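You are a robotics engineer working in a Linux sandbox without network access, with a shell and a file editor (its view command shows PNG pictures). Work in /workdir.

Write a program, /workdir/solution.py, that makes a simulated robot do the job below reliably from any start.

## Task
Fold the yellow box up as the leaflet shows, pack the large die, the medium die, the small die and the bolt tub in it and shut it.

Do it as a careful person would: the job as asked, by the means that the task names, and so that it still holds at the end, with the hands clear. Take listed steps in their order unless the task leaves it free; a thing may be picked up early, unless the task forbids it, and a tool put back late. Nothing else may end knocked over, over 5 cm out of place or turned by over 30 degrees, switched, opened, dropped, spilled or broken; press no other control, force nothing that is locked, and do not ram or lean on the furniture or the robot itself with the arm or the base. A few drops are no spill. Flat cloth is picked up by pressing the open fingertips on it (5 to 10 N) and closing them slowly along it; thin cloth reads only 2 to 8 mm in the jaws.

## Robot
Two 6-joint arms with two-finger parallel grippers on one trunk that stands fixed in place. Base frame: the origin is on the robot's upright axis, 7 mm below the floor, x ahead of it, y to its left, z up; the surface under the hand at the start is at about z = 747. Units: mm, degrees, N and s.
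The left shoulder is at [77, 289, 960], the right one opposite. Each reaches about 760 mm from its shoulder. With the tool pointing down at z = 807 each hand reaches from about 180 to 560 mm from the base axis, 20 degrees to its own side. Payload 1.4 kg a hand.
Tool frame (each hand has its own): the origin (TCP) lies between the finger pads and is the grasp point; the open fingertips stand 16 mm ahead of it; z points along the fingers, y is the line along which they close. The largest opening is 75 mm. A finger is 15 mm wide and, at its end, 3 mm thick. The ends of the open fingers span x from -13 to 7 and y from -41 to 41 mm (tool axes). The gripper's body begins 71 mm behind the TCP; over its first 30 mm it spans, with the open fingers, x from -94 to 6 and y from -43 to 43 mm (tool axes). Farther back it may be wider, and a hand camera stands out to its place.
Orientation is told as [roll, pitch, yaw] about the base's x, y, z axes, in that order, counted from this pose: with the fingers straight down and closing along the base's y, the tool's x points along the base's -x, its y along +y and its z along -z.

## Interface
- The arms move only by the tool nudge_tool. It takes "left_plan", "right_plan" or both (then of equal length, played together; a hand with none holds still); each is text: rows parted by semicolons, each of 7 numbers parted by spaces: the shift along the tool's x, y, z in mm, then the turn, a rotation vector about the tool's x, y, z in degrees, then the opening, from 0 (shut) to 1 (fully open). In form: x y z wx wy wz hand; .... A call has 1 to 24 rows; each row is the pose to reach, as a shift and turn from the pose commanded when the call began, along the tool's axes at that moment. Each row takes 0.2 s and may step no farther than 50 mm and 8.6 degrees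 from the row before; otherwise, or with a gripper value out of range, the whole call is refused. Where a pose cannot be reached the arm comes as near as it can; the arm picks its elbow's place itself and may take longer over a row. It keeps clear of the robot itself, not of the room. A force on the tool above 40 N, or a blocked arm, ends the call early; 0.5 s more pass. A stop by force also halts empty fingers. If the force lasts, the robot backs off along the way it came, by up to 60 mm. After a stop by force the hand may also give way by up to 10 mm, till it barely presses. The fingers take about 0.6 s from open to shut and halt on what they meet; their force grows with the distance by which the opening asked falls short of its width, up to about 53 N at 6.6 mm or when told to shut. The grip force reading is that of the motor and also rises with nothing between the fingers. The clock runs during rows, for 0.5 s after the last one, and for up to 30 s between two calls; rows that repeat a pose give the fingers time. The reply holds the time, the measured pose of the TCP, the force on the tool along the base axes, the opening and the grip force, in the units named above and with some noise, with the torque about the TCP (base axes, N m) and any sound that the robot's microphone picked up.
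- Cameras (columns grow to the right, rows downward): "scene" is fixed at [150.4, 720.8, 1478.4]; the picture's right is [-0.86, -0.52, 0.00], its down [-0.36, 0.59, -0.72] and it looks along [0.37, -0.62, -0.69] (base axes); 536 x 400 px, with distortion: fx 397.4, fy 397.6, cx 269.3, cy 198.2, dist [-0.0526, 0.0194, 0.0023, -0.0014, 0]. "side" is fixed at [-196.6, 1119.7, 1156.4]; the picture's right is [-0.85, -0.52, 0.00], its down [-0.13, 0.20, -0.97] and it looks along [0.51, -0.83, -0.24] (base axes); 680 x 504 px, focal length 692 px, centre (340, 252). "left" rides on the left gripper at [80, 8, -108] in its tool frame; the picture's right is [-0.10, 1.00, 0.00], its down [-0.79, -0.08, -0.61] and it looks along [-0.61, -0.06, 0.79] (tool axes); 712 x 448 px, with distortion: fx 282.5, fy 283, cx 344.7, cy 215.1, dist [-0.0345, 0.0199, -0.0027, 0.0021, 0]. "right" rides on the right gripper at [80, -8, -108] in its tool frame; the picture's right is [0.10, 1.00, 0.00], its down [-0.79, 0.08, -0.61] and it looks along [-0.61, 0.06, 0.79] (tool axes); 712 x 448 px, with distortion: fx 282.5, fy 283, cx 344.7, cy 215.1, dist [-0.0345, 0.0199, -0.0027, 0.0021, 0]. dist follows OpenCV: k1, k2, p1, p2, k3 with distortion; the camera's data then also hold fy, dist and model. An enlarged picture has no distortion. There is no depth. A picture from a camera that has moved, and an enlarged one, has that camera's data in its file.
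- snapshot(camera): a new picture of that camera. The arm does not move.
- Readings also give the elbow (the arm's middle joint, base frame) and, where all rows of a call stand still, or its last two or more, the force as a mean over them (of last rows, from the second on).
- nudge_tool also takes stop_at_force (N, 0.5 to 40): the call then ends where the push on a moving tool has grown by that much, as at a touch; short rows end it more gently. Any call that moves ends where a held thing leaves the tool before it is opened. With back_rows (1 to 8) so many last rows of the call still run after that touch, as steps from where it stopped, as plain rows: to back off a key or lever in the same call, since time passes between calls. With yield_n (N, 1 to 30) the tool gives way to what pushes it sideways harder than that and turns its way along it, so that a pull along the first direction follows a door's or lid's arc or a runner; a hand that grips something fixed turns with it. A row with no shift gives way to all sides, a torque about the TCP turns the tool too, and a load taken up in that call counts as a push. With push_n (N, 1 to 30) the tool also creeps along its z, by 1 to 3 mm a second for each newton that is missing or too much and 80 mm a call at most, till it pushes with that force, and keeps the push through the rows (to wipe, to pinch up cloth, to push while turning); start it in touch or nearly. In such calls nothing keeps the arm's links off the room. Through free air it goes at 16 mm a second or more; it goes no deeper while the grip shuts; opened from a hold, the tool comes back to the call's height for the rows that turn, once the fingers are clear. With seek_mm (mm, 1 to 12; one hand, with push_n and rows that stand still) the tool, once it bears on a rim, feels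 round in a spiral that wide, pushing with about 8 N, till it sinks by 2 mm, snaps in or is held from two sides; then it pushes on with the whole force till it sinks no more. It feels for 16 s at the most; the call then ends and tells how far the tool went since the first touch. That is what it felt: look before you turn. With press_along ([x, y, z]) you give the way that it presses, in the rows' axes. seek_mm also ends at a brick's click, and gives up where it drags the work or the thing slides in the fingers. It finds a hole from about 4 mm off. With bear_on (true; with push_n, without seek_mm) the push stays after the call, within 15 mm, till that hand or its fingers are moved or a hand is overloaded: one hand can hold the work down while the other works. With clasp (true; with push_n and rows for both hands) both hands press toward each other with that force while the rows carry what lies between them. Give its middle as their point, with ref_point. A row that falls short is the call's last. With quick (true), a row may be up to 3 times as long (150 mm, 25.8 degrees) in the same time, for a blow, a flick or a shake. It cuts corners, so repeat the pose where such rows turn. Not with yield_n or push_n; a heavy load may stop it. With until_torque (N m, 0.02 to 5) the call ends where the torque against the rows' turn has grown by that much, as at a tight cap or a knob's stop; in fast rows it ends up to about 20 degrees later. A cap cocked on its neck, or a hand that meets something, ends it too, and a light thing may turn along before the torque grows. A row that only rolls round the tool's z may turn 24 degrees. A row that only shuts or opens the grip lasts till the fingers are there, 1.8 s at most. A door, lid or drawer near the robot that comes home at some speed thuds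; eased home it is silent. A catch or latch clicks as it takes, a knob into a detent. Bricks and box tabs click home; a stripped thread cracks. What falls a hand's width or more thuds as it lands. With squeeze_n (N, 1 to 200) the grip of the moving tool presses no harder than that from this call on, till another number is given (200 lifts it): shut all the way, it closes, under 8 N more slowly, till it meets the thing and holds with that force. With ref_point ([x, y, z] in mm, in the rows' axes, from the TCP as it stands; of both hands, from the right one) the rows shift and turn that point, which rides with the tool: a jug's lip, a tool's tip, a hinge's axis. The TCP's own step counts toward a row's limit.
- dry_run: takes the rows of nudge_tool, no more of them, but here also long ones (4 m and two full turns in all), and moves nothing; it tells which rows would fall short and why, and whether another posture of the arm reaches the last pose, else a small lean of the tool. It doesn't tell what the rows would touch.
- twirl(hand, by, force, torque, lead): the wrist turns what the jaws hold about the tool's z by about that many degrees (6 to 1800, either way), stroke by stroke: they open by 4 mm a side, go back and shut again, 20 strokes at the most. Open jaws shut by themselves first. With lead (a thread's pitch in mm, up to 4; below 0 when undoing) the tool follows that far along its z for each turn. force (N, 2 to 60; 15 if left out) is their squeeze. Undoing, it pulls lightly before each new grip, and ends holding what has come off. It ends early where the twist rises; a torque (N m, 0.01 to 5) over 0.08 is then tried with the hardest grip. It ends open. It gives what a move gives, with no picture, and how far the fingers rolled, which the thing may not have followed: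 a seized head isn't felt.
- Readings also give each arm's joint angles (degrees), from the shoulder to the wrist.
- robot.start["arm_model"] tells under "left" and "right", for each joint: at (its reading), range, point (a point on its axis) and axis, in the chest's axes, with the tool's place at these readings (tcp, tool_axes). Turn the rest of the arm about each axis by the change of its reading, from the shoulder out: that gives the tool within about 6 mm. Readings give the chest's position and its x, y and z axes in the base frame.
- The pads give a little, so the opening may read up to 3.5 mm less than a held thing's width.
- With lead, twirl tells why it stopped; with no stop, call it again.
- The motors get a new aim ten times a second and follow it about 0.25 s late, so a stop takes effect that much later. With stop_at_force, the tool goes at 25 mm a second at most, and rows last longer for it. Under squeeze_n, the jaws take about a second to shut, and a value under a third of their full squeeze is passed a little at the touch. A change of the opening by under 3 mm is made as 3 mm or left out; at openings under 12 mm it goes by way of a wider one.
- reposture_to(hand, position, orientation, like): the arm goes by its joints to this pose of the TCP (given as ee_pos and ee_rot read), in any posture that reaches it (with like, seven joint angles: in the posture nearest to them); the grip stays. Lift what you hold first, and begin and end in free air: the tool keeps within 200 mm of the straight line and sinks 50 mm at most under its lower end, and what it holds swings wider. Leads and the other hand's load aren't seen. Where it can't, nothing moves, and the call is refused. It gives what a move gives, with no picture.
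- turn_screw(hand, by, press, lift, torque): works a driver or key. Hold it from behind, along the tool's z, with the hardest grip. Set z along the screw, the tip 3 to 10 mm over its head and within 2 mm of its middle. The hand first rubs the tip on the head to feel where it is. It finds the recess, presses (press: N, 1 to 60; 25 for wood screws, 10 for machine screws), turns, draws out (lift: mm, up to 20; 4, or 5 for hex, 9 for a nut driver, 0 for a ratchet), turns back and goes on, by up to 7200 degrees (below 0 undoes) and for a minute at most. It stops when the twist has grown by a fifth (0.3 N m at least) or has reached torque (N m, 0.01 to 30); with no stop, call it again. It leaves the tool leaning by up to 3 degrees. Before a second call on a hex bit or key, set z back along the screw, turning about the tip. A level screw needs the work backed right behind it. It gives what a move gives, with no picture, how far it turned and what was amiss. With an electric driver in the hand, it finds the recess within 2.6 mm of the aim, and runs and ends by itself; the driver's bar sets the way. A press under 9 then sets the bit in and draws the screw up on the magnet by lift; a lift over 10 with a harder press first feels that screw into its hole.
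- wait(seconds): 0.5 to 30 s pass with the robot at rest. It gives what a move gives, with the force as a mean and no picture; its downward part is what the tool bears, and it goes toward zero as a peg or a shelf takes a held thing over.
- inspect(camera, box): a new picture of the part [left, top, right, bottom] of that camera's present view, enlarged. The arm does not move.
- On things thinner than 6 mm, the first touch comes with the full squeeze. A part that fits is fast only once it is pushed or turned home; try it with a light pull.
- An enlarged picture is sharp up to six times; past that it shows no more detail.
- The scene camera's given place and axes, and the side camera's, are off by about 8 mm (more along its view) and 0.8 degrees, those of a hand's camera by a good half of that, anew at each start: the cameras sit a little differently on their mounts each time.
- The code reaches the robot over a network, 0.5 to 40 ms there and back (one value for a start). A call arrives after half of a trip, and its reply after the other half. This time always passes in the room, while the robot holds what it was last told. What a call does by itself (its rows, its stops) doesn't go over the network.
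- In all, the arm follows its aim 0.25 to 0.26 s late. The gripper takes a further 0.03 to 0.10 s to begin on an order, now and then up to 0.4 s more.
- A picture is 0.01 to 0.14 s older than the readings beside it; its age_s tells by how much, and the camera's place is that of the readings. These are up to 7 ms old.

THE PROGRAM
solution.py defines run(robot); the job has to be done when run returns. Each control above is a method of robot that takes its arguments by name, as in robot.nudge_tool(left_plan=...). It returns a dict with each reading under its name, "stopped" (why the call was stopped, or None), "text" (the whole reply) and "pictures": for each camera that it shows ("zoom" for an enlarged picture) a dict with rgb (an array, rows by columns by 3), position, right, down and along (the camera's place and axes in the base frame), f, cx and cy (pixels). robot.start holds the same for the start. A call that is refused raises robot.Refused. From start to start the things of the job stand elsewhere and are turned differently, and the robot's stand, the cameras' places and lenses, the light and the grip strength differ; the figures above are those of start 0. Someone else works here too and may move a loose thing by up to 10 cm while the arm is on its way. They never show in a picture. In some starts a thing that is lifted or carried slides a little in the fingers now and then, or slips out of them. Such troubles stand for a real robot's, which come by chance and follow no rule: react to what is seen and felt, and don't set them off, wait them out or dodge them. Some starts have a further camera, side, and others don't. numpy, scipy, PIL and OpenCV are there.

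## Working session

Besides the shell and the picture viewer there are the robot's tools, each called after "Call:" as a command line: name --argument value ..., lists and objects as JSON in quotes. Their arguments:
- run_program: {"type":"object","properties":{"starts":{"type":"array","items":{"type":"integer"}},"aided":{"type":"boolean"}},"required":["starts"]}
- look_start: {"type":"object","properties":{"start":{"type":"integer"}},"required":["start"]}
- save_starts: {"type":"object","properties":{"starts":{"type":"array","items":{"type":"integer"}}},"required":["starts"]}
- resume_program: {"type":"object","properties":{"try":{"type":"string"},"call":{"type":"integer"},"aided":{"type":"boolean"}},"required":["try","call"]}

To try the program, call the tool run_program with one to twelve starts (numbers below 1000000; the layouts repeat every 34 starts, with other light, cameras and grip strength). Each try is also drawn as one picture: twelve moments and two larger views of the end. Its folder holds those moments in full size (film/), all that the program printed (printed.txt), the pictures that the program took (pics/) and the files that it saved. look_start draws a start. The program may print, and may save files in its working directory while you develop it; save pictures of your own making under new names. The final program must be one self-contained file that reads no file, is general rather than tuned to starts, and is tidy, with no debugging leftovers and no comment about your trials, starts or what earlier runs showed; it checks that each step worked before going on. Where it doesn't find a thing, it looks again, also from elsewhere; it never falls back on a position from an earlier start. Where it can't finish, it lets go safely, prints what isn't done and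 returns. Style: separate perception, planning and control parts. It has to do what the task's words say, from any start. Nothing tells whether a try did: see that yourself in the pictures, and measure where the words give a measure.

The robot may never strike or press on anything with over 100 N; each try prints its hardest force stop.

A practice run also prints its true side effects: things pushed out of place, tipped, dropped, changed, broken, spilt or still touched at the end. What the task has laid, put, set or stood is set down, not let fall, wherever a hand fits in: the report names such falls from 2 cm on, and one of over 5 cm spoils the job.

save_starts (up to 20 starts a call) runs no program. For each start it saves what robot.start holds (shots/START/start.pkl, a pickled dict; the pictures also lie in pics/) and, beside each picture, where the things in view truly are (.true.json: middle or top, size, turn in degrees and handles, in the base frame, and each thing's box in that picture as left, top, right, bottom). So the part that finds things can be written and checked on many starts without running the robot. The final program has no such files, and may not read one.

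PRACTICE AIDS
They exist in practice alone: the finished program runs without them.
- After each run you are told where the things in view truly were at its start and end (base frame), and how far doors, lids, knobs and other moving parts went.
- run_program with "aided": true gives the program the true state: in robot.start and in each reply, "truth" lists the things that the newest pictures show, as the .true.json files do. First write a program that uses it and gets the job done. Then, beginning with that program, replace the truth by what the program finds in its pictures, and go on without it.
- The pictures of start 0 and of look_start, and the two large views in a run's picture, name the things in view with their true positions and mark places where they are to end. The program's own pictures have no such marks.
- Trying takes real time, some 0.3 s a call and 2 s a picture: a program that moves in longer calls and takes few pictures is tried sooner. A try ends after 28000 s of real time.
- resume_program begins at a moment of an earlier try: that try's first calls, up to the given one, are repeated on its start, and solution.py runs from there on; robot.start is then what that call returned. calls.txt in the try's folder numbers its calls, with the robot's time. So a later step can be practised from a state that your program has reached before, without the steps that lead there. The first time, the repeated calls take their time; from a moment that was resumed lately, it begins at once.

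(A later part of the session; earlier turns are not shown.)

```bash
cd /workdir && cat src/folding.py src/track.py && cat tmp/hooks.py
```

```text
PRESS = 24.0


def span(length, foothold, angle, lean):
    """Jaw width that holds a panel at an angle while the inner fingertip stands at the foothold inside its crease."""
    if angle <= 90 + lean:
        return foothold * cosd(lean) + length * cosd(angle - lean) + CARD / 2
    return foothold * cosd(lean) - (foothold * sind(lean) * sind(angle - 90 - lean) - CARD / 2) / cosd(angle - 90 - lean)


def nip_rim(rig, arm, hinge, foothold, closed):
    """Takes a flat panel between the fingertips, the outer one against its rim. Gives the hand's lean.

    The outer tip is set on the table, the hand rolls till the inner one bears, and the jaws close as the outer one is unloaded."""
    def rolled(lean, width, over=0.0, press=PRESS, **more):
        return hinge.step((-foothold, max(CARD, -width * sind(lean)) - CARD / 2 + over), lean, width, -1, (0, -press), **more)

    def inner_share():
        force = hinge.frame[:3, :3].T @ arm.force
        return 0.5 + (hinge.frame[:3, 1] @ arm.torque * 1000 + TIP[2] * force[0]) / max(force[2], 8) / arm.opening

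    width = closed + 6
    rig.go({arm: rolled(-7, width, 10, 0)}, 120)
    rig.settle(arm, tolerance=2, rounds=2)
    rig.go({arm: [rolled(-7, width, -1, 0), rolled(-7, width, 0, 0.7 * PRESS, bearing=1), rolled(-5, width, bearing=0)]}, 25)
    for lean in np.arange(-4.5, 2, 0.45):
        if inner_share() > 0.3:
            break
        rig.go({arm: rolled(lean, width, bearing=0)})
    rig.go({arm: [rolled(np.interp(k, [3, 13], [lean - 0.45, lean + 0.35]), np.interp(k, [0, 6], [width, closed]),
                         jaws=closed - 14, bearing=0) for k in range(14)]}, squeeze_n=13)
    return lean + 0.35


def bend(bench, way, goal):
    """Bends a panel up with one hand: one fingertip pins the card inside the crease, the other draws the rim up and over."""
    rig, arm, hinge = bench.rig, way.arm, way.hinge.on(bench.box)
    length, angle = LENGTHS[hinge.name], max(bench.box.folds[hinge.name], 0)
    rim, rise, foothold = length * cosd(angle) + CARD / 2, length * sind(angle), foothold_for(hinge.name, angle)
    lean, width = np.interp(angle, [FLAT, 20, 60, 90], [-1, 1, 2, 15]), min(JAWS, foothold + rim + 12)

    def stand(lean, width, height=CARD / 2, press=PRESS, **more):
        return hinge.step((-foothold, height), lean, width, -1, (0, -press), **more)

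    bench.travel(arm, stand(lean, width, rise + 30).T, width)
    if angle < FLAT:
        lean = nip_rim(rig, arm, hinge, foothold, foothold + rim)
        foothold = np.clip(arm.opening + 3 - rim, 8, foothold)
    else:
        rig.go({arm: stand(lean, width, max(9, rise + 4), 0)}, 120)
        rig.settle(arm, tolerance=2, rounds=2)
        rig.go({arm: [stand(lean, width, 7, 0), stand(lean, width, -2, 0, speed=25), stand(lean, width, -1, speed=25)]}, 70)
        rig.go({arm: [stand(lean - 0.3, width - less, jaws=max(0, foothold + rim - 14), bearing=-0.3) for less in (2, 4, 6, 7, 7, 7)]},
               squeeze_n=13)
    bite, least, path = max(CARD / 2, length * sind(angle - lean) - foothold * sind(lean)), 0, []
    for lean in np.linspace(lean, way.lean, 8)[1:]:
        lifted = (bite + foothold * sind(lean)) / length
        least = max(0, span(length, foothold, min(goal, 168), lean))
        width = max(least, span(length, foothold, lean + (np.degrees(np.arcsin(lifted)) if lifted < 0.85 else 90), lean))
        path.append(stand(lean, width, jaws=max(least - 4 * (lifted < 0.7), width - 10), speed=18 if angle + lean < 18 else None))
    if lifted > 0.7:
        path += [stand(lean, narrower) for narrower in np.linspace(width, least, 6)[1:]]
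    rig.go({arm: path}, 60)
    reached = goal if lifted > 0.7 else lean + np.degrees(np.arcsin(lifted))
    if reached > 175 and arm.opening < least + 12:
        rig.go({arm: [stand(20, 18), stand(6, 18, bearing=0), stand(6, 18, bearing=0), stand(25, 18)]}, 70)
        lean = 25
    easing = [stand(lean, wider, press=press, jaws=wider + 3)
              for wider, press in zip(np.linspace(arm.opening, 72, 6), np.linspace(PRESS, 0, 6))]
    rig.go({arm: easing + [stand(lean, JAWS, 20, 0), stand(0, JAWS, length + 15, 0)]}, 90, squeeze_n=200)
    bench.box = bench.box.folded({hinge.name: max(angle, springs_back_to(reached))})
    bench.observe([arm], {hinge.name: (angle - 10, 110)})
    if bench.box.folds[hinge.name] < min(angle + 3, STEEP):
        way.cost += 2


def turn_ear(bench, way, name):
    """Takes an ear by its faces and turns it in against its wall."""
    rig, arm, box = bench.rig, way.arm, bench.box
    start, side = box.folds[name], box.folds[PANELS[name][0]]
    heading = start + way.lead

    def grip(angle):
        return box.pose @ ear_grip(name, np.interp(angle, [start, start + 50], [side, 89]), angle, heading, way.flip)

    width = 30 + way.lead / 3
    bench.travel(arm, above(grip(start), 36), width)
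    rig.settle(arm, tolerance=2)
    rig.go({arm: grip(start)}, 50)
    rig.go({arm: [Step(grip(heading), 4), Step(grip(heading), 0), grip(heading), grip(heading)]}, 40, squeeze_n=20)
    rest = max(heading, min(way.goal, springs_back_to(way.goal) + 16))
    rig.go({arm: [grip(angle) for angle in np.linspace(heading, way.goal, 14)[1:]]}, 100)
    rig.go({arm: [grip(angle) for angle in np.linspace(way.goal, rest, 6)[1:]]
            + [Step(grip(rest), wider) for wider in (10, 20, 30)] + [above(grip(rest), 45)]}, 90, squeeze_n=200)
    bench.box = box.folded({name: springs_back_to(way.goal)})
    bench.observe([arm], {name: (start - 20, 115)})


def on_inner_wall(front, top, inner, along):
    """A place on the inner wall, so far from its crease, seen from the front wall's crease."""
    return WALL * ray(front) + TOP * ray(front + top) + along * ray(front + top + inner)


def raise_front(bench, way):
    """A finger pad takes the front wall up against the ears; a rim that lies flat is held by pushing hard at it."""
    rig, arm, hinge = bench.rig, way.arm, way.hinge.on(bench.box)
    rim = on_inner_wall(*(bench.box.folds[name] for name in ("front", "top", "inner")), INNER)
    flat = rim[1] < 10
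    reach, start, bite = np.linalg.norm(rim), 0 if flat else np.degrees(np.arctan2(rim[1], rim[0])), CARD / 2 if flat else min(rim[1], 13)

    def at_rim(angle, off=(0, 0), push=0.0, lift=0.0):
        risen = np.interp(angle, [np.clip(start, 45, 70), 86], [0, 1])
        place = (reach - 20 * risen) * ray(angle) + off - (1 - risen) * bite * ray(76)
        return hinge.step(place, -10 if flat else -15, 24, 1, lift * ray(angle + 90) - push * ray(angle))

    bench.travel(arm, at_rim(start, (10, 40)).T, 24)
    rig.go({arm: at_rim(start, (10, 8))}, 70)
    rig.settle(arm, tolerance=2.5, rounds=2)
    pressing = [at_rim(0, (7, 0), 0, -6), at_rim(0, push=18, lift=-6), at_rim(0, push=18, lift=-14)] if flat else []
    rig.go({arm: [at_rim(start, (10, 0))] + pressing}, 25)
    pushes = (18, 11, 7, 1) if flat else (6, 4, 1, 1)
    rig.go({arm: [at_rim(angle, push=np.interp(angle, (12, 32, 60, 86), pushes), lift=min((angle - start) / 14, 3.3))
                  for angle in np.linspace(start, 94, 10)]}, 30)
    rig.go({arm: [at_rim(84, lift=2), hinge.step((60, 90), -12, 24, 1), hinge.step((75, 115), -12, 24, 1)]}, 70)
    bench.box = bench.box.folded({"front": 44})
    bench.observe([arm], {"front": (-3, 65), "top": (-5, 80)})


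def on_face(hinge, folds, along, lean, width, force=(0, 0), off=(0, 0)):
    """The waypoint with the inner fingertip on the inner wall, at these angles of the front wall's three creases."""
    return hinge.step(on_inner_wall(*folds, along) - CARD * ray(sum(folds) + 90) + off, lean, width, -1, force)


def lay_over(bench, arm, hinge, start):
    """One fingertip pushes the front wall upright and its inner wall on over the ears.

    It presses near the crease, so that the wall's top folds first, and draws outward, so that the wall does not jam the ears."""
    along, lean = (np.interp(sum(start[1:]), [35, 55], ends) for ends in ([21, 30], [-25, -15]))
    rig, clear, width = bench.rig, 18 * ray(sum(start) - 90), along + 17
    bench.travel(arm, on_face(hinge, start, along, lean, width, off=clear + [14, 36]).T, width)
    rig.go({arm: on_face(hinge, start, along, lean, width, off=clear)}, 70)
    rig.settle(arm, tolerance=2)
    rising = zip(np.linspace(start, np.maximum(start + [0, 4, 2], (88, 30, 4)), 6), np.linspace(lean, -15, 6), np.linspace(0, 4, 6))
    rig.go({arm: [on_face(hinge, folds, along, lean, width, push * ray(sum(folds) + 90)) for folds, lean, push in rising]}, 45)
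    rig.go({arm: [on_face(hinge, (90, top, max(8, start[2])), along, -15, width, force)
                  for top, force in ((48, (-3, -9)), (62, (1, -12)), (78, (2, -15)), (90, (4, -19)), (90, (4, -19))) if top > start[1] + 8]}, 35)


def lay_over_again(bench, arm, hinge, start):
    """Where the inner wall is bent over already, the outer finger stands the front wall up before the inner one presses."""
    def behind(front, width=JAWS, push=0.0):
        return hinge.step(38 * ray(front) + CARD / 2 * ray(front - 90), -22, width, 1, push * ray(front + 90))

    rig, outside = bench.rig, hinge.hand(WALL * ray(start[0]) + [9, -10], -22, JAWS / 2)
    bench.travel(arm, above(outside, 50), JAWS)
    rig.settle(arm, tolerance=2)
    rig.go({arm: [outside] + [behind(front, push=push) for front, push in np.linspace((start[0], 0), (90, 7), 4)]}, 45)
    if hinge.place_of(arm, 1)[0][1] < WALL:
        rig.go({arm: [behind(90, 42, 7), on_face(hinge, (90, 92, 45), 33, 0, 38, (-2, -9))]}, 30)


def roll_front(bench, way):
    """Rolls the inner wall down over the ears and locks its tabs in the floor."""
    rig, arm, hinge = bench.rig, way.arm, way.hinge.on(bench.box)
    start = np.array([bench.box.folds[name] for name in ("front", "top", "inner")])
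    rig.heard = ""
    (lay_over if sum(start[1:]) < 75 else lay_over_again)(bench, arm, hinge, start)
    bench.note("rolling", arm)
    if (hinge.place_of(arm, -1)[0] < (0, 32)).all():
        lock_tabs(bench, arm, hinge)
    else:
        rig.go({arm: [arm.pose, hinge.step((0, 80), -10, 50), hinge.step((40, 115), 0, 50)]}, 50)
    bench.observe([arm], {} if clicked(rig) else {"front": (0, 92), "top": (0, 185)})


def clicked(rig):
    return rig.heard.count("click") > 1


def lock_tabs(bench, arm, hinge):
    """Pinches the double wall with the hand leaning out and rolls it upright, so that the inner pad drives the tabs home."""
    def astride(lean, width, down=0):
        return hinge.step((20 * sind(lean) - TOP / 2, 16), lean, width, force=(0, -down))

    rig = bench.rig
    rig.go({arm: astride(-10, 28 if hinge.place_of(arm, 1)[0][1] > 8 else arm.opening)}, 30)
    for _ in range(9):
        last = clicked(rig)
        rig.go({arm: astride(-16, 28)}, 40)
        rig.set_grip({arm: 0})
        rig.go({arm: [astride(lean, 0, 10) for lean in (-8, -8, -3, -3, 3, 3)]}, 30)
        bench.note("pinched", arm)
        missed = arm.opening < 2 * CARD
        rig.go({arm: [astride(0, 0, 3), astride(0, 13, 3), astride(0, 26)]}, 40)
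        if last or missed:
            break
    rig.go({arm: [astride(0, 32), above(astride(0, 32).T, 70)]}, 60)
    if not missed:
        bench.box = bench.box.folded(dict.fromkeys(carried_by("front") + ["near_side", "far_side", "near_front_ear", "far_front_ear"], 90))


def lift_lid(bench, way, goal=62.0):
    """Takes the flap by its faces and lifts the lid and the back wall off the table."""
    rig, arm, box = bench.rig, way.arm, bench.box
    start, rest = box.folds["back"], springs_back_to(goal)
    bench.travel(arm, flap_grip(way.hinge, box, start, 60), 30)
    rig.settle(arm, tolerance=2)
    rig.go({arm: flap_grip(way.hinge, box, start)}, 50)
    rig.set_grip({arm: 0}, squeeze_n=25)
    rig.go({arm: [flap_grip(way.hinge, box, back) for back in np.linspace(start, goal, 8)[1:]]}, 80)
    bench.note("lifted", arm)
    rig.go({arm: [flap_grip(way.hinge, box, back) for back in np.linspace(goal, rest, 4)[1:]]
            + [Step(flap_grip(way.hinge, box, rest), width) for width in (10, 20, 30)] + [flap_grip(way.hinge, box, rest, 70)]},
           80, squeeze_n=200)
    bench.box = box.folded({"back": rest - 8})
    bench.observe([arm], {"back": (0, 60), "lid": (-15, 45), "flap": (20, 90)})


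def on_lid(hinge, back, lid, along, lean=-40, force=(0, 0)):
    """The waypoint with shut fingers on the lid's outer face, so far from its crease."""
    return hinge.step(under_lid(back, lid, along), lean, 4, -1, force, jaws=0)


def raise_back_wall(bench, way):
    """Shut fingers behind the lid push till the back wall stands. Gives their path, the lid's angle and their place on it."""
    hinge, back, lid = way.hinge.on(bench.box), bench.box.folds["back"], bench.box.folds["lid"]
    along, give = (108, 25) if lid < 22 else (25, 4)
    touch = under_lid(back, lid, along)
    outside = np.array([max(under_lid(back, lid, LID)[0], touch[0]) + 30, touch[1] - 6])
    bench.travel(way.arm, hinge.hand(outside + [10, 50], -40), 0)
    arc = [on_lid(hinge, back + share * (92 - back), lid + share * give, along) for share in np.linspace(0, 1, 8)]
    bench.rig.go({way.arm: [hinge.hand(outside, -40)] + arc}, 60)
    return arc, lid + give, along


def push_lid_up(bench, way):
    """Creases the back wall, so that the lid stays up."""
    arc = raise_back_wall(bench, way)[0]
    bench.note("pushed", way.arm)
    bench.rig.go({way.arm: arc[:1:-1] + [way.hinge.on(bench.box).hand(under_lid(40, 0, LID + 25), -40)]}, 90)
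    bench.box = bench.box.folded({"back": 45})
    bench.observe([way.arm], {"back": (10, 80), "lid": (-15, 45)})


def relocate(bench, way, target):
    """Carries the box by a wall."""
    rig, arm, start = bench.rig, way.arm, bench.box.pose
    hold, hover = way.keys
    bench.make_way(arm, np.array([start @ hold, target @ hold]))
    bench.travel(arm, start @ hover, way.opening)
    rig.settle(arm, tolerance=2)
    rig.go({arm: start @ hold}, 60)
    rig.set_grip({arm: 0}, squeeze_n=28)
    rig.go({arm: [above(blend(start, target, share) @ hold, 7) for share in np.linspace(0, 1, 5)]}, 70, squeeze_n=200)
    rig.settle(arm, tolerance=3)
    bench.box = bench.box.moved(target)
    rig.go({arm: [Step(target @ hold, speed=30)] + [Step(target @ hold, way.opening)] * 3 + [target @ hover]}, 80)
    bench.observe([arm], {})
CARRIES = np.array([[crease in lineage(name) for crease in NAMES] for name in NAMES])
EDGE_CONTRAST, SURPRISE, BOX_SEEN = 20.0, 10.0, 0.25
FOLD_RANGES = ([{name: (-3, 112)} for name in ("near_side", "far_side")] + [{"front": (-3, 93), "top": (-5, 185)}]
               + [{name: (-30, 118)} for name in NAMES if name.endswith("ear")] + [{"back": (-3, 93), "lid": (-15, 100)}]
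               + [{name: (-3, 112)} for name in ("near_wing", "far_wing", "flap")])
SPRUNG_SHAPES = ({"front": 50, "top": 40, "inner": 60}, {"front": 48, "top": 35, "inner": 25},
                 {"back": 58, "lid": 50, "flap": 58}, {"back": 58, "lid": 50, "flap": 0})


def card_met(frames, eye, targets):
    """For rays from the eye through targets, how far (mm) past the target each panel is met; infinite where it isn't."""
< truncated lines 270-352 >
...    {name: box.folds[name] + change for name, change in zip(NAMES[1:], step[3:])})
        for view, change in zip(views, step[count:].reshape(-1, 6)):
            view.pose = pose(nudged(change)[:3, :3] @ view.pose[:3, :3], view.pose[:3, 3] + change[3:])
    return box, dict(zip(NAMES, np.sqrt(np.diag(np.linalg.inv(H)))[2:]))


def agreement(box, views, names=NAMES):
    """The share of the box's outline that the views show where it ought to be, and the number of such points."""
    edges = [Edges(view, box, names, 3.0) for view in views]
    good = np.concatenate([(e.found & (np.abs(e.offset) < 0.7 + 0.6 * e.grain))[~e.backed] for e in edges])
    return good.sum() / max(len(good), 1), good.sum()


def is_seen(box, views):
    return agreement(box, views)[0] > BOX_SEEN


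def search_place(box, views, span=130.0, turn=45.0):
    """The place near its last one at which most of the box falls on yellow."""
    body = apply(inv(box.pose), box.points())[::17]
    shifts = np.array(list(product(np.linspace(-span, span, 27), np.linspace(-span, span, 27), [0]))) + box.pose[:3, 3]
    masks = [cv2.GaussianBlur((yellowness(view.smooth) > 45).astype(np.float32), (0, 0), 2) for view in views]
    best = (-np.inf, box)
    for yaw in yaw_of(box.pose) + np.linspace(-turn, turn, 19):
        points = body @ rot("z", yaw).T + shifts[:, None]
        score = sum(np.where(view.sees(points), sample(mask, view.project(points)), 0.75).sum(1) for view, mask in zip(views, masks))
        if score.max() > best[0]:
            best = (score.max(), box.moved(level_pose(*shifts[score.argmax()], yaw)))
    return best[1]


def likeness(box, views, names):
    return sum(Edges(view, box, names, 1.6).score() for view in views)


def search_fold(box, views, name, low, high, apart=()):
    """The box with one crease at the angle that the views bear out best. The front wall's top counts as one with the next."""
    names = [panel for panel in carried_by(name) if panel not in apart]
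    angles = np.arange(low, high + 1, 2.5)
    if name == "top":
        name, tops = "roll", np.clip(np.outer((0.1, 0.5, 0.75, 0.97), angles), angles - 125, 95)
        shapes = [{"top": top, "inner": angle - top} for row in tops for top, angle in zip(row, angles)]
    else:
        shapes = [{name: angle} for angle in angles]
    return max(map(box.folded, shapes), key=lambda b: likeness(b, views, names) - 0.05 * abs(b.folds[name] - box.folds[name]))


def search_folds(box, views, loose):
    """The box fitted to the views after a search through the range of each loose crease."""
    for name, (low, high) in loose.items():
        later = [crease for crease in loose if name in lineage(crease)[1:]]
        box = search_fold(box, views, name, low, high, carried_by(*later))
    locked = ["front", "top", "inner", "near_front_ear", "far_front_ear"] if box.folds["roll"] > 165 else []
    return fit_box(box, views, (4.5, 3, 2, 1.5), 3, {name: 15 if name in loose else 0.1 if name in locked else 4 for name in NAMES})[0]


def is_missing(box, views, name):
    """Whether the views lack much of the rim that they ought to show of a panel."""
    shown = np.concatenate([Edges(view, box, ["inner" if name == "top" else name], 1.6).strength for view in views])
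    return shown.sum() < max(0.6 * len(shown), 10)


def track_box(box, views, loose):
    """Follows the box from its expected state; loose gives the range of each crease that may be far from that.

    Where that fits badly, it is also tried sprung open and at other places."""
    steady = [name for name in NAMES if name not in carried_by(*loose)]
    shapes = [box] + [box.folded(shape) for shape in SPRUNG_SHAPES if set(list(shape)[:2]) <= set(loose)]
    fits = []
    for strayed, shape in [(0, box), *product((1, 2), shapes)]:
        tried = [copy(view) for view in views]
        fit = search_place(shape, views) if strayed > 1 else shape
        fit = fit_box(fit, tried, *(((14, 9, 6, 4, 2.5), 15) if strayed else ((4, 2.5), 3)), {}, steady)[0]
        if shape is not box:
            fit = fit_box(fit, tried, (14, 9, 6), 3, dict.fromkeys(carried_by(*loose), 8))[0]
        fit = search_folds(fit, tried, loose if shape is box else {})
        fits.append((likeness(fit, tried, NAMES) - SURPRISE * strayed / 2, fit, tried))
        if max(agreement(*fit[1:])[0] for fit in fits) > (0.92 if not strayed else 0.55 if shape is shapes[-1] else 0.8):
            break
    _, fit, tried = max(fits, key=lambda fit: fit[0])
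    views[:] = tried
    return fit


def review_folds(box, views):
    """The box with any crease put right that the views clearly show at quite another angle."""
    for ranges in FOLD_RANGES:
        other = search_folds(box, [copy(view) for view in views], ranges)
        change = max(abs(other.folds[name] - box.folds[name]) for name in (name.replace("top", "roll") for name in ranges))
        if (change > (25 if "top" in ranges and box.folds["roll"] > 160 else 3) and not is_missing(other, views, list(ranges)[-1])
                and likeness(other, views, NAMES) > likeness(box, views, NAMES) + SURPRISE):
            box = other
    return box
# ---------------- dev hooks
from copy import deepcopy
import pickle,time,base64,zlib,traceback
np.set_printoptions(precision=1,suppress=True,linewidth=200)
TN={'left side':'near_side','right side':'far_side','left front ear':'near_front_ear','left back ear':'near_back_ear','right front ear':'far_front_ear','right back ear':'far_back_ear','front wall':'front','wall top':'top','inner wall':'inner','back wall':'back','lid':'lid','left lid wing':'near_wing','right lid wing':'far_wing','lid flap':'flap'}
SHORT={'near_side':'ns','far_side':'fs','near_front_ear':'nfe','near_back_ear':'nbe','far_front_ear':'ffe','far_back_ear':'fbe','near_wing':'nw','far_wing':'fw'}
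class D: n=0; t=0; truth={}; fresh=set(); M=np.eye(4); out=[]; obs=[]; states={}; calls=[]; t0=time.time(); pics=0
def log(*a): D.out.append(' '.join(str(x) for x in a)); open('dev.txt','w').write('\n'.join(D.out)+'\n')
_print=print
def print(*a): log('PRINT #%d'%D.n,*a); _print(*[str(x)[:110] for x in a])
class Rec:
    def __init__(s,robot): s.r=robot; s.start=robot.start; s.Refused=robot.Refused; s.take(robot.start)
    def take(s,r):
        for t in r.get('truth',[]): n=t['name'].replace('yellow box ',''); n=TN.get(n,n); D.truth[n]=t; D.fresh.add(n)
        D.t=r.get('t',D.t)
    def __getattr__(s,n):
        f=getattr(s.r,n)
        def g(**k):
            D.n+=1; r=f(**k)
            if r.get('pictures'):
                s.take(r)
                for p in r['pictures'].values(): p['number']=D.pics; D.pics+=1
            D.t=r.get('t',D.t); D.calls.append((D.n,n,{k:v for k,v in r.items() if k not in('pictures','text')}))
            if r.get('heard') or r.get('stopped'): log('   [%d]'%D.n,r.get('heard') or '',(r.get('stopped') or '')[:70])
            return r
        return g
_vi=View.__init__
def _vinit(s,p): _vi(s,p); s.number=p.get('number')
View.__init__=_vinit
def vdata(v): return dict(number=v.number,pose=v.pose.copy(),spread=v.spread,hidden=zlib.compress(v.hidden.tobytes()))
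def true_box():
    b=D.truth['yellow box']; c=b['centre']
    B=D.M@level_pose(c[0],c[1],0,b['yaw']); B[2,3]=D.level
    return Box(B,{n:t['now'] for n,t in D.truth.items() if 'now' in t and n in PANELS})
def wrap(owner,name):
    def deco(f):
        old=getattr(owner,name) if owner else globals()[name]
        new=lambda *a,**k:f(old,*a,**k)
        setattr(owner,name,new) if owner else globals().__setitem__(name,new)
    return deco
def fs(F,names): return ' '.join('%s=%.0f'%(SHORT.get(n,n),F[n]) for n in names)
@wrap(None,'track_box')
def _(old,box,views,loose):
    rec=dict(n=D.n,pose=box.pose,folds=box.folds,loose=loose,views=[vdata(v) for v in views]); D.obs.append(rec)
    b=old(box,views,loose); s='  see#%d (%.0f,%.0f,%.0f) %s agree %.2f/%d'%(D.n,*b.pose[:2,3],yaw_of(b.pose),fs(b.folds,['roll' if n=='top' else n for n in loose]),*agreement(b,views))
    if gap(b.pose,box.pose)[0]>4 or gap(b.pose,box.pose)[1]>2: s+=' moved %.0f/%.0f'%gap(b.pose,box.pose)
    if D.truth:
        t=true_box(); rec.update(true_pose=t.pose,true_folds=t.folds,fresh=set(D.fresh))
        bad=[n for n in NAMES[1:] if n in D.fresh and abs(t.folds[m:='roll' if n in('top','inner') else n]-b.folds[m])>4]
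        if bad: s+=' TRUE '+fs(t.folds,bad)+' SEEN '+fs(b.folds,bad)
        if CHEAT: b=b.folded({n:t.folds[n] for n in bad})
        if 'yellow box' in D.fresh and (gap(t.pose,b.pose)[0]>3.5 or gap(t.pose,b.pose)[1]>1.5):
            s+=' POSE OFF %.1f/%.1f'%gap(t.pose,b.pose)
            if CHEAT: b=b.moved(t.pose)
        if D.truth['yellow box'].get('tilt'): s+=' tilt %s'%D.truth['yellow box']['tilt']
    log(s); return b
@wrap(None,'review_folds')
def _(old,box,views):
    D.obs[-1]['review']=True; b=old(box,views); c=[n for n in NAMES if abs(b.folds[n]-box.folds[n])>4]
    log('  examined#%d'%D.n,fs(b.folds,[n for n in NAMES if abs(b.folds[n])>3]),*(['WAS',fs(box.folds,c)] if c else [])); return box if CHEAT else b
@wrap(Bench,'examine')
def _(old,self,*a,**k): D.fresh.clear(); return old(self,*a,**k)
@wrap(Rig,'settle')
def _(old,self,*arms,**k):
    a=arms[0]; E=[]; dist=lambda:E.append(round(float(gap(a.pose@pose(p=TIP),a.aim@pose(p=TIP))[0]),1)); dist(); send=self.send
    self.send=lambda *x,**y:(send(*x,**y),dist())
    try: old(self,*arms,**k)
    finally:
        del self.send
        if max(E[1:]+[0])>5.5: log('   settle#%d'%D.n,a.hand[0],E)
@wrap(Bench,'glance')
def _(old,self,*a,**k): D.fresh.clear(); return old(self,*a,**k)
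def _note(self,tag,arm):
    s='   %s#%d tip %s dev %s op %.1f'%(tag,D.n,tip_of(inv(self.box.pose)@arm.pose),tip_of(inv(self.box.pose)@arm.pose)-tip_of(inv(self.box.pose)@arm.aim),arm.opening)
    if D.truth and NOTES:
        D.fresh.clear(); self.eyes.from_room(list(self.eyes.corrections)[-1],self.box.points()); F=true_box().folds
        s+=' '+fs(F,[n for n in NAMES if n in D.fresh and abs(F[n]-self.box.folds[n])>2 and not('ear' in n and abs(F[n]-90)<2)])
    log(s)
Bench.note=_note
@wrap(None,'calibrate_arms')
def _(old,*a): r=old(*a); D.res=r[1]; return r
@wrap(None,'calibrate_mount')
def _(old,arm,v): r=old(arm,v); log('mount',arm.hand,r,arm.mount[:3,3]-arm.stated_mount[:3,3]); return r
def checkpoint(b):
    room=(D.room,[i.__dict__ for i in b.room.items])
    D.states[D.n]=zlib.compress(pickle.dumps(dict(arms=[dict(a.__dict__,chain=None) for a in b.rig.arms],room=room,box=(b.box.pose,b.box.folds),rests=b.rests,corr=b.eyes.corrections,M=D.M,truth=D.truth,start=D.start,n=D.n,left=D.left)))
@wrap(Room,'__init__')
def _(old,r,*a): D.room=a; old(r,*a)
@wrap(None,'map_room')
def _(old,views,box):
    D.obs.append(dict(survey=[vdata(v) for v in views],pose=box.pose,truth=deepcopy(D.truth))); D.level=box.pose[2,3]
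    if D.truth: D.M=np.eye(4); D.M=box.pose@inv(true_box().pose)
    return old(views,box)
def ierr(i,p): return '%.0f'%np.linalg.norm(apply(D.M,D.truth[i.name]['centre'])[:2]-p[:2])+('T%s'%D.truth[i.name]['tilt'] if D.truth[i.name].get('tilt',0)>5 else '') if i.name in D.truth else '(%.0f,%.0f)'%tuple(p[:2])
@wrap(None,'find_items')
def _(old,items,places,views,box):
    D.finding=True; r=old(items,places,views,box); D.finding=False
    D.obs.append(dict(n=D.n,items=[i.name for i in items],views=[vdata(v) for v in views],pose=box.pose,folds=box.folds,truth=deepcopy(D.truth)))
    log('   find#%d'%D.n,len(views),[i.name[0]+ierr(i,p) for i,p in r.items()]); return r
@wrap(None,'pinpoint')
def _(old,i,near,views,box):
    r=old(i,near,views,box)
    if not getattr(D,'finding',0):
        D.obs.append(dict(n=D.n,items=[i.name],near=near,views=[vdata(v) for v in views],pose=box.pose,folds=box.folds,truth=deepcopy(D.truth)))
        log('   spot#%d %s shift %s like %.2f err'%(D.n,i.name,(r[0]-near)[:2],r[1]),ierr(i,r[0]))
    return r
@wrap(Bench,'survey')
def _(old,b):
    if STATE:
        for a,d in zip(b.rig.arms,STATE['arms']): d.pop('chain'); a.__dict__.update(d)
        r=STATE['room']
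        if isinstance(r,dict): r=((r['level'],r['inset']>0,r['fixtures']),[dict(place=np.r_[d['place'],r['level']]) for d in r['items']])
        b.room=Room(*r[0]); b.room.items=[Item(n) for n in ITEM_PROFILES]
        for i,d in zip(b.room.items,r[1]): i.place=d['place']
        b.box=Box(*STATE['box']); b.rests=STATE['rests']; b.eyes.corrections=STATE['corr']; D.M=STATE['M']; D.level=b.room.level
        b.glance(); return
    old(b)
    log('survey #%d t=%.0f wall %.0f'%(D.n,D.t,time.time()-D.t0),len(D.res),'rms',np.sqrt(((D.res*[1.5,1.5,1.5,.35,.35,.35])**2).mean(0)),list(b.eyes.corrections),b.box.pose[:3,3],'%.0f'%yaw_of(b.box.pose))
@wrap(None,'fold_next')
def _(old,b,stage,later):
    if STATE and STATE.get('left',99)<len(later): return True
    D.left=len(later); checkpoint(b)
    if any(t.label==STOP for t in stage): raise SystemError('dev stop')
    return old(b,stage,later)
for _n in('pack_next','shut_next'):
    @wrap(None,_n)
    def _(old,b,_n=_n):
        if STATE and STATE.get('left',99)==-2 and _n[0]=='p': return True
        D.left=-1-(_n[0]=='s'); checkpoint(b); log('#%d t=%.0f %s -'%(D.n,D.t,_n[:4]))
        if STOP==_n[:4]: raise SystemError('dev stop')
        return old(b)
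@wrap(None,'perform')
def _(old,b,task,way,pin):
    h=getattr(way,'hinge',None)
    log('#%d t=%.0f/%.0f %s %s'%(D.n,D.t,time.time()-D.t0,task.label,way.arm.hand[0]),(h.along,h.flip,h.slant) if h else (way.flip,way.lead,way.goal),'' if pin is None else 'pin %s tilt %.0f'%(tip_of(pin)[:2],np.degrees(np.arccos(-pin[2,2]))))
    return old(b,task,way,pin)
@wrap(None,'relocate')
def _(old,b,way,T): log('#%d t=%.0f %s %s to (%.0f,%.0f,%.0f)'%(D.n,D.t,'carry',way.arm.hand[0],*T[:2,3],yaw_of(T))); return old(b,way,T)
@wrap(None,'run')
def _(old,robot):
    global STATE
    R=Rec(robot); STATE=BLOB and pickle.loads(zlib.decompress(base64.b64decode(BLOB[min(BLOB,key=lambda k:abs(k[0]-robot.start['t']) if 't' in robot.start else min(abs(x-sum(p['position'])) for x in k[1] for p in robot.start['pictures'].values()))] if len(BLOB)>1 else [*BLOB.values()][0])))
    if STATE:
        R.start=deepcopy(STATE['start']); D.n=STATE['n']; D.truth=STATE['truth'] if CHEAT else {}
        for p in R.start['pictures'].values(): p['rgb']=np.zeros(p['rgb'],np.uint8)
    if not STATE and int(abs(sum(R.start['pictures']['scene']['position']))*10)%2: R.start=dict(R.start,pictures={c:p for c,p in R.start['pictures'].items() if c!='side'})
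    D.start=dict(R.start,pictures={c:dict(p,rgb=p['rgb'].shape) for c,p in R.start['pictures'].items()})
    try: old(R)
    except SystemError: pass
    except Exception: log(traceback.format_exc()[-900:]); _print('CRASH',traceback.format_exc()[-300:])
    finally:
        log('END #%d t=%.0f wall %.0f'%(D.n,D.t,time.time()-D.t0)); pickle.dump(dict(obs=D.obs,states=D.states,calls=D.calls,M=D.M),open('dev.pkl','wb'))
```

```bash
cd /workdir && ls runs 2>/dev/null | tail -8; ls -d */ ; cat tmp/lg.py; cat src/items.py
```

```text
128_start61
129_start44
130_start37
130_start40
130_start48
130_start52
130_start61
130_start64
pics/
runs/
shots/
src/
src_old/
start0/
tmp/
"""lg.py RUN [fromcall]: compact log"""
import sys,glob,re
for d in sorted(glob.glob(f'/workdir/runs/{sys.argv[1]}*')):
    out=[]; last=None; n0=int(sys.argv[2]) if len(sys.argv)>2 and sys.argv[2]!='v' else 0; on=not n0
    for l in open(d+'/dev.txt').read().splitlines():
        m=re.match(r'#(\d+) t=(\S+) (\w+) (\w)(.*)',l)
        if m and int(m[1])>=n0: on=True
        if not on or (not any('#' in o[:3] for o in out) and l.startswith(('   find','survey')) and not n0 and 'v' not in sys.argv) or 'left the tool' in l or l.startswith('mount') or 'frame off' in l: continue
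        if m:
            if m[3] in('carry','drag'): out.append(f'\n#{m[1]} {m[3]} {m[4]}{m[5]}'); last=None
            elif m[3]!=last: out.append(f'\n#{m[1]} {m[3]} {m[4]}:'); last=m[3]
            continue
        m=re.match(r'\s+see#(\d+) \(.*?\) (.*?) ?agree (\S+)/(\d+)(.*)',l)
        if m:
            s=','.join(x.split('=')[1] for x in m[2].split()); e=m[5]
            if float(m[3])<.7: e=f' ag{m[3]}'+e
            t=re.search(r' TRUE (.*?) SEEN (.*?)( POSE.*| tilt.*|$)',e)
            if t:
                p=[(a,b.split('=')[1]) for a,b in zip(t[1].split(),t[2].split())]; p=[f'{a}(seen {b})' for a,b in p if abs(float(a.split('=')[1])-float(b))>6]
                e=e.replace(t[0],''.join(' '+x for x in p)+t[3])
            if s or e: out.append(' '+s+(f' [#{m[1]}{e}]' if e else ''))
        else: out.append('\n'+l[:170]); last=None
    print('==',d.split('/')[-1],''.join(out))
ITEM_PROFILES = {"large die": ((23, 0), (23, 11), (20.7, 33)), "medium die": ((19.5, 0), (19.5, 10), (17.2, 30)),
                 "small die": ((17, 0), (17, 10), (14.7, 28)), "bolt tub": ((19, 0), (20, 24), (20, 31))}
BORES = {"large die": 16.4, "medium die": 12.9, "small die": 10.3}
ITEM_SEEN = 0.5


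class Item:
    """A round thing to pack: rings of (radius, height) give its shape, and its place is the middle of its foot."""

    def __init__(self, name):
        self.name, self.profile, self.place = name, np.array(ITEM_PROFILES[name], float), None
        self.radius, self.height = self.profile.max(0)
        self.lidded, self.ring = name not in BORES, BORES.get(name, 17.0)
        self.weight, self.fetched = 0.5 if self.lidded else self.radius ** 2 * self.height / 8000, False

    def outline(self, places, eye):
        """Points round its outline at each of these places, as seen from the eye, and their outward normals."""
        sight = unit(places + [0, 0, self.height / 2] - eye)[:, None]
        side, turns = unit(np.cross(sight, [0, 0, 1])), np.arange(9, 360, 18)[:, None]
        normals = side * cosd(turns) + np.cross(side, sight) * sind(turns)
        level = normals * [1, 1, 0]
        rings = self.profile[(np.stack([np.linalg.norm(level, axis=-1), normals[..., 2]], -1) @ self.profile.T).argmax(-1)]
        return places[:, None] + unit(level) * rings[..., :1] + [0, 0, 1] * rings[..., 1:], normals


def glow(colours):
    """How warm and bright colours are: the table and the card have more of it than the things to pack."""
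    logs = np.log(colours + 10)
    return (logs[..., 0] - logs[..., 2]) / 0.3 + logs.mean(-1) / 0.5


def item_scores(item, places, views, box, slack):
    """For each place: how much (up to 1) the views look like the item within slack (mm) of it, and how sharp its outline is."""
    sums, weights = np.zeros((2, len(places))), np.full(len(places), 1.0)
    frames = np.array(list(box.panels.values()))
    for view in views:
        eye, near = view.pose[:3, 3], view.sees(places + [0, 0, item.height])
        points, normals = item.outline(places[near], eye)
        grain = np.maximum(np.linalg.norm(places[near] - eye, axis=1) / view.f[0], 0.6)[:, None]
        inside, inner, outer, outside = (sample(view.smooth, view.project(points + normals * step[..., None]))
                                         for step in (-slack - grain, -0.8 * grain, 0.8 * grain, slack + grain))
        tops, outward = places[near, None] + [0, 0, item.height], unit(normals * [1, 1, 0])
        rim, middle = (sample(view.smooth, view.project(tops + outward * (item.ring + s * (0.6 + 0.6 * grain[..., None])))) for s in (1, -1))
        bore = np.log((rim + 10) / (middle + 10)).mean(-1) * (not item.lidded)
        blue = (middle[..., 2] > 1.35 * middle[..., 0] + 25).mean(1, keepdims=True)
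        if item.lidded:
            likeness = np.tanh(np.linalg.norm(outside - inside, axis=-1) / 40) * np.minimum(2 * blue, 1)
        else:
            likeness = 0.75 * np.tanh(glow(outside) - glow(inside)) + 0.25 * np.tanh(5 * bore)
            likeness *= (1 - blue) * (yellowness(inside) < 35) * (inside.min(-1) < 150)
        sharpness = np.tanh(np.linalg.norm(np.log((outer + 10) / (inner + 10)), axis=-1)) + 2 * np.tanh(bore)
        uncovered = card_met(frames, eye, (points - slack * normals).reshape(-1, 3)).min(1).reshape(-1, points.shape[1]) > -3
        shown = view.sees(points + slack * normals) & uncovered
        sums[:, near] += (np.array([likeness, sharpness]) * shown / grain).sum(-1)
        weights[near] += ((0.2 + 0.8 * shown) * shown.any(1, keepdims=True) / grain).sum(1)
    return sums / weights


def square(reach, step):
    return np.array(list(product(np.arange(-reach, reach + 0.1, step), np.arange(-reach, reach + 0.1, step), [0])))


def pinpoint(item, near, views, box):
    """The place near a guess at which the views show the item best, with its likeness and sharpness there."""
    for offsets, weights in ((square(12, 3), (1, 0.5)), (square(3, 1), (0.3, 1)), (square(1, 0.5), (0.3, 1))):
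        scores = item_scores(item, near + offsets, views, box, 2.5)
        best = (weights @ scores).argmax()
        near = near + offsets[best]
    return near, *scores[:, best]


def find_items(items, places, views, box):
    """Looks for the items among these places, and tells those of a kind apart by size; gives the places of those found."""
    found = {}
    for kind in filter(None, ([item for item in items if item.lidded == lidded] for lidded in (False, True))):
        scores, fits = item_scores(kind[len(kind) // 2], places, views, box, 4.5)[0], []
        while scores.max(initial=0) > 0.6 * ITEM_SEEN and len(fits) < len(kind) + 3:
            fits.append([pinpoint(item, places[scores.argmax()], views, box) for item in kind])
            scores[np.linalg.norm(places - places[scores.argmax()], axis=1) < 36] = 0
        kept = []
        for fit in sorted(fits, key=lambda fit: -max(likeness for _, likeness, _ in fit)):
            apart = all(np.linalg.norm(fit[0][0] - other[0][0]) > 30 for other in kept)
            if apart and len(kept) < len(kind) and max(likeness for _, likeness, _ in fit) > ITEM_SEEN:
                kept.append(fit)
        sharpness = np.array([[each[2] for each in fit] for fit in kept]).reshape(-1, len(kind))
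        found.update({kind[i]: kept[k][i][0] for k, i in zip(*linear_sum_assignment(-sharpness))})
    return found
```

```bash
cd /workdir && for r in 130_start40 130_start48; do echo == $r; n=$(grep -n ' pack -' runs/$r/dev.txt | head -1 | cut -d: -f1); tail -n +$((n-3)) runs/$r/dev.txt | grep -v 'left the tool' | head -42 | cut -c1-150; done
```

```text
== 130_start40
  see#730 (387,3,20)  agree 0.71/293
   pushed#733 tip [ 32.8  28.1 139.9] dev [-2.2  5.8 -4.6] op 0.0 back=91 lid=25 flap=50
  see#738 (386,3,20) back=39 lid=9 agree 0.69/311
#739 t=1509 pack -
   spot#741 large die shift [ 1.5 -0.5] like 0.58 err 3
   spot#754 large die shift [-3.5  4. ] like 0.96 err 3
  see#757 (386,3,20)  agree 0.71/377
#757 t=1533 pack -
   spot#761 medium die shift [0. 0.] like 0.91 err 1
   spot#771 medium die shift [-2.  -2.5] like 0.93 err 3
  see#774 (386,3,20)  agree 0.74/422
#774 t=1560 pack -
   settle#778 l [23.1, 19.3]
PRINT #778 Trying again: something is in the left hand's way
  see#790 (373,-3,30)  agree 0.36/323 moved 14/10 TRUE back=18 lid=57 flap=47 SEEN back=37 lid=11 flap=56
  examined#790 front=90 top=90 inner=90 back=37 lid=11 flap=56 ns=89 nfe=90 nbe=92 nw=91 fs=90 ffe=90 fbe=90 fw=99
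   find#794 2 ['s1', 'l1', 'm0', 'b1']
   find#796 3 ['s1', 'l2', 'm0', 'b1']
   find#799 4 ['s1', 'l2', 'm0', 'b1']
   find#801 5 ['s1', 'l2', 'm0', 'b1']
   find#804 6 ['s1', 'l2', 'm0', 'b1']
#804 t=1639 pack -
   spot#808 small die shift [-1.   0.5] like 0.93 err 1
   spot#825 small die shift [-5.  -3.5] like 0.87 err 1
  see#828 (373,-3,30)  agree 0.70/375 TRUE back=18 SEEN back=36
#828 t=1678 pack -
   spot#835 bolt tub shift [3. 4.] like 0.90 err 5
   settle#840 r [4.0, 2.0, 6.1, 4.4, 3.9]
   spot#849 bolt tub shift [-0.5 -2. ] like 0.69 err 3
  see#852 (373,-3,30)  agree 0.69/381 TRUE back=18 lid=57 nw=95 SEEN back=36 lid=11 nw=90
#852 t=1712 pack -
   find#856 2 ['l1', 's1', 'm0', 'b1']
   find#858 3 ['s2', 'l1', 'm0', 'b2']
   find#860 4 ['s1', 'm1', 'l1', 'b3']
  see#863 (373,-3,30)  agree 0.69/357 TRUE back=18 lid=57 nw=95 SEEN back=36 lid=12 nw=90
#863 t=1731 shut -
  see#877 (373,-3,30) lid=64 agree 0.45/140 TRUE lid=106 nw=107 fw=112 SEEN lid=64 nw=90 fw=99
   tucked#881 tip [-27.  -44.7  72.9] dev [-2.   5.1 -3.6] op 0.0 lid=107 flap=59 nw=106 fw=111
   lowered#883 tip [  1.5 -18.3  72.5] dev [1.6 1.9 3.6] op 0.0 lid=113 flap=54 fw=109
   home#886 tip [  1.  -23.2  61. ] dev [ 1.   3.7 12.1] op 0.0 lid=113 flap=55 nw=126 fw=127
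  see#893 (373,-3,30) back=43 lid=80 agree 0.68/407 TRUE back=38 lid=85 SEEN back=43 lid=80
#893 t=1785 shut -
== 130_start48
  see#684 (419,132,1) back=37 lid=9 agree 0.67/143 TRUE flap=11 SEEN flap=48
  see#694 (419,133,1) back=38 lid=8 agree 0.77/573 TRUE flap=11 SEEN flap=49
  examined#694 front=90 top=90 inner=90 back=39 lid=7 flap=12 ns=89 nfe=90 nbe=92 nw=98 fs=90 ffe=90 fbe=91 fw=99 WAS flap=49
#694 t=1579 pack -
   find#696 1 ['l1', 'm1', 'b1']
   find#698 2 ['m3', 'l4', 'b3']
   find#700 3 ['s2', 'm3', 'l4', 'b3']
   spot#703 small die shift [0.  1.5] like 0.92 err 2
   spot#715 small die shift [ 0. -2.] like 0.92 err 3
#715 t=1629 pack -
   find#717 1 ['m1', 'l1', 'b1']
   find#719 2 ['m3', 'l4', 's4', 'b5']
#719 t=1637 carry l to (430,-20,20)
  see#731 (431,-18,20)  agree 0.55/183 TRUE back=36 SEEN back=41
#731 t=1669 pack -
   spot#736 large die shift [-2.5  0. ] like 0.82 err 3
   spot#746 large die shift [0.  2.5] like 0.97 err 3
  see#748 (429,-20,20)  agree 0.91/126
#748 t=1700 pack -
   spot#752 medium die shift [ 13.5 -15.5] like 0.22 err 53
   find#754 1 ['m1']
   find#756 2 ['m3']
PRINT #756 Trying again: the right hand does not reach its place
  see#769 (429,-19,20)  agree 0.90/309
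  examined#769 front=90 top=90 inner=90 back=37 lid=6 flap=11 ns=90 nfe=90 nbe=89 nw=98 fs=89 ffe=90 fbe=88 fw=98
   find#771 1 ['s366', 'b2']
   find#773 2 ['l2', 's366', 'b2']
   find#776 3 ['l2', 'm1', 's2', 'b0']
#776 t=1773 pack -
PRINT #776 Trying again: the right hand does not reach its place
  see#790 (429,-20,20)  agree 0.86/262
  examined#790 front=90 top=90 inner=90 back=37 lid=6 flap=11 ns=89 nfe=100 nbe=89 nw=99 fs=89 ffe=90 fbe=88 fw=98 WAS nfe=90
   find#793 1 ['s366', 'b2']
   find#795 2 ['l3', 's366', 'b2']
   find#798 3 ['l3', 'm1', 's2', 'b0']
#798 t=1834 pack -
PRINT #798 Trying again: the right hand does not reach its place
  see#811 (431,-18,20)  agree 0.82/312
  examined#811 front=90 top=90 inner=90 back=37 lid=5 flap=12 ns=88 nfe=100 nbe=91 nw=99 fs=89 ffe=90 fbe=90 fw=99
   find#813 1 ['s366', 'b2']
   find#815 2 ['l3', 's366', 'b2']
   find#818 3 ['l3', 'm1', 's3', 'b0']
```

```bash
cd /workdir && cat tmp/h2.py tmp/w.py tmp/nv.py tmp/ca.py; sed -n 95,176p src/kin.py
```

```text
"""h2.py RUN call: loads a checkpoint as bench b (offline)"""
exec(open('/workdir/tmp/lib.py').read()); import zlib,time
def load(run,n):
    d=pickle.load(open(glob.glob(f'/workdir/runs/{run}/dev.pkl')[0],'rb')); S=pickle.loads(zlib.decompress(d['states'][n])); st=S['start']
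    for p in st['pictures'].values(): p['rgb']=np.zeros(p['rgb'],np.uint8)
    b=Bench(type('R',(),dict(start=st)))
    for a,x in zip(b.rig.arms,S['arms']): x.pop('chain'); a.__dict__.update(x)
    b.room=Room(*S['room'][0]); b.room.items=[Item(n) for n in ITEM_PROFILES]
    for i,x in zip(b.room.items,S['room'][1]): i.place=x['place']
    b.box=Box(*S['box']); b.rests=S['rests']; b.eyes.corrections=S['corr']; return b,d
exec(open('/workdir/tmp/lib.py').read())
def world(s):
    f=f'/workdir/tmp/world{s}.pkl'; st=start(s); T=truth(s); rig=Rig(Fake(st)); b=T['yellow box']; box=Box(level_pose(*b['centre'][:2],b['foot_top_z'][0],b['yaw']))
    if not os.path.exists(f):
        vs={c:View(p) for c,p in st['pictures'].items()}
        for v in vs.values():
            for a in rig.arms: c,r=arm_balls(a,a.q,75); v.hide(c,r+8)
        for v in vs.values():
            b2=search_place(box,[v],60,12); v.pose=box.pose@inv(b2.pose)@v.pose; v.spread=np.repeat([4.,25],3); fit_box(box,[v],(25,18,12,8,5,3,2,2),.01,{})
        pickle.dump(map_room([v for v in vs.values() if agreement(box,[v])[0]>.75],box).__dict__,open(f,'wb'))
    room=Room.__new__(Room); room.__dict__.update(pickle.load(open(f,'rb'))); room.items=[Item(n) for n in ITEM_PROFILES]
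    for i in room.items: i.place=np.r_[T[i.name]['centre'][:2],room.level]
    return rig,room,box
"""nv.py width RUN:call...: pictures taken at given calls"""
exec(open('/workdir/tmp/lib.py').read()); ims=[]; W=int(sys.argv[1])
for x in sys.argv[2:]:
    run,*ns=x.split(':'); run='/workdir/runs/'+run; C=pickle.load(open(run+'/dev.pkl','rb'))['calls']; K=[c[0] for c in C if c[1] in('snapshot','inspect')]
    P=sorted(glob.glob(run+'/pics/*.png'),key=lambda f:int(os.path.basename(f).split('_')[0]))[-len(K):]
    for n in map(int,ns):
        i=np.searchsorted(K,n); im=np.array(Image.open(P[i]).convert('RGB')); s=min(W/im.shape[1],W*.8/im.shape[0]); im=cv2.resize(np.clip(im*(110/im.mean()),0,255).astype(np.uint8),None,fx=s,fy=s,interpolation=cv2.INTER_AREA); cv2.putText(im,str(K[i]),(3,16),0,.5,(255,0,0),2); ims.append(im)
        T={t['name']:t for t in [c for c in C if c[0]==K[i]][0][2].get('truth',[])}; t=T.get('yellow box',{}); print(K[i],t.get('centre'),t.get('yaw'),t.get('tilt'),end='; ')
grid(ims,min(len(ims),1300//W))
"""ca.py FULLRUN from to hand: readings"""
import sys,pickle,numpy as np
d=pickle.load(open(f'runs/{sys.argv[1]}/dev.pkl','rb')); h=sys.argv[4]; I=lambda v:[int(round(x)) for x in v]
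for n,k,r in d['calls']:
    if int(sys.argv[2])<=n<=int(sys.argv[3]) and h+'_ee_pos' in r and k[0] in 'nrw': print(n,k[:3],I(r[h+'_ee_pos']),I(np.array(r[h+'_joint angles'])[[0,1,3,4,5,6]]),I(r[h+'_wrist_force']),r[h+'_opening'],*[(x+str(r[x]))[:130] for x in r if 'reach' in x],(r['stopped'] or '')[:60])
    return np.sin(np.radians(degrees))


def cosd(degrees):
    return np.cos(np.radians(degrees))


def angle_about(axis, a, b):
    """The turn (degrees) about an axis that takes direction a to b."""
    return np.degrees(np.arctan2(np.cross(a, b) @ axis, (a * b).sum(-1) - (a @ axis) * (b @ axis)))


def unit(v):
    return v / (np.linalg.norm(v, axis=-1, keepdims=True) + 1e-12)


def turned(R, v):
    return (R @ np.asarray(v)[..., None])[..., 0]


class Chain:
    """Kinematics of one arm in the base frame; angles in degrees. Takes single poses or stacks of them."""

    def __init__(self, start, hand):
        m = start["arm_model"][hand]
        chest = pose(np.array(start["chest axes"], float).T, start["chest position"])
        self.home = np.array(m["at"], float)[JOINTS]
        self.low, self.high = np.array(m["range"], float)[JOINTS].T
        self.points = apply(chest, np.array(m["point"])[JOINTS])
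        axes = np.array(m["axis"], float)[JOINTS] @ chest[:3, :3].T
        self.axes = axes / np.linalg.norm(axes, axis=1)[:, None]
        self.tool = chest @ pose(Rotation.from_matrix(np.array(m["tool_axes"]).T).as_matrix(), m["tcp"])
        self.cross = np.array([[[0, -a[2], a[1]], [a[2], 0, -a[0]], [-a[1], a[0], 0]] for a in self.axes])
        self.cross2 = self.cross @ self.cross
        self.wrist = self.points[5] + self.axes[5] * ((self.points[4] - self.points[5]) @ self.axes[5])

    def turn(self, joint, degrees):
        t = np.radians(degrees)[..., None, None]
        return np.eye(3) + np.sin(t) * self.cross[joint] + (1 - np.cos(t)) * self.cross2[joint]

    def frames(self, q):
        """What carries each link from its place at the start to its place at q."""
        R = self.turn(slice(None), np.asarray(q) - self.home)
        steps = np.tile(np.eye(4), R.shape[:-2] + (1, 1))
        steps[..., :3, :3] = R
        steps[..., :3, 3] = self.points - turned(R, self.points)
        steps = np.moveaxis(steps, -3, 0)
        for i in range(1, 6):
            steps[i] = steps[i - 1] @ steps[i]
        return steps

    def fk(self, q):
        return self.frames(q)[-1] @ self.tool

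    def fk_jacobian(self, q):
        """Tool pose, and its change (mm, radians) per radian of each joint."""
        F = self.frames(q)
        T = F[-1] @ self.tool
        w = turned(F[:, :3, :3], self.axes)
        p = turned(F[:, :3, :3], self.points) + F[:, :3, 3]
        return T, np.vstack([np.cross(w, T[:3, 3] - p).T, w.T])

    def ik(self, T):
        """Joint angles for a tool pose, in closed form; they lie outside their ranges where it is out of reach."""
        a, p = self.axes, self.points
        G = T @ inv(self.tool)
        wrist = turned(G[..., :3, :3], self.wrist) + G[..., :3, 3] - p[0]
        swing = angle_about(a[0], self.wrist - p[0], wrist)
        back = self.turn(0, -swing)
        R, wrist = back @ G[..., :3, :3], turned(back, wrist) + p[0]
        along, rest = turned(R, a[5]), angle_about(a[4], a[1], a[5])
        swivel = np.sign(rest) * np.degrees(np.arccos(np.clip(along @ a[1], -1, 1))) - rest
        pitch = angle_about(a[1], turned(self.turn(4, swivel), a[5]), along)
        roll = angle_about(a[5], a[4], turned(self.turn(4, -swivel) @ self.turn(1, -pitch) @ R, a[4]))
        plane = a[0] + 1j * np.cross(a[1], a[0])
        upper, fore = (p[2] - p[1]) @ plane, (p[3] - p[2]) @ plane
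        span = (wrist - p[1]) @ plane - (self.wrist - p[3]) @ plane * np.exp(1j * np.radians(pitch))
        bend = np.arccos(np.clip((abs(span) ** 2 - abs(upper) ** 2 - abs(fore) ** 2) / (2 * abs(upper * fore)), -1, 1))
        elbow = np.sign(np.angle(fore / upper)) * bend - np.angle(fore / upper)
        shoulder, elbow = np.degrees([np.angle(span / (upper + fore * np.exp(1j * elbow))), elbow])
        q = self.home + np.stack([swing, shoulder, elbow, pitch - shoulder - elbow, swivel, roll], -1)
        return (q + 180) % 360 - 180
```

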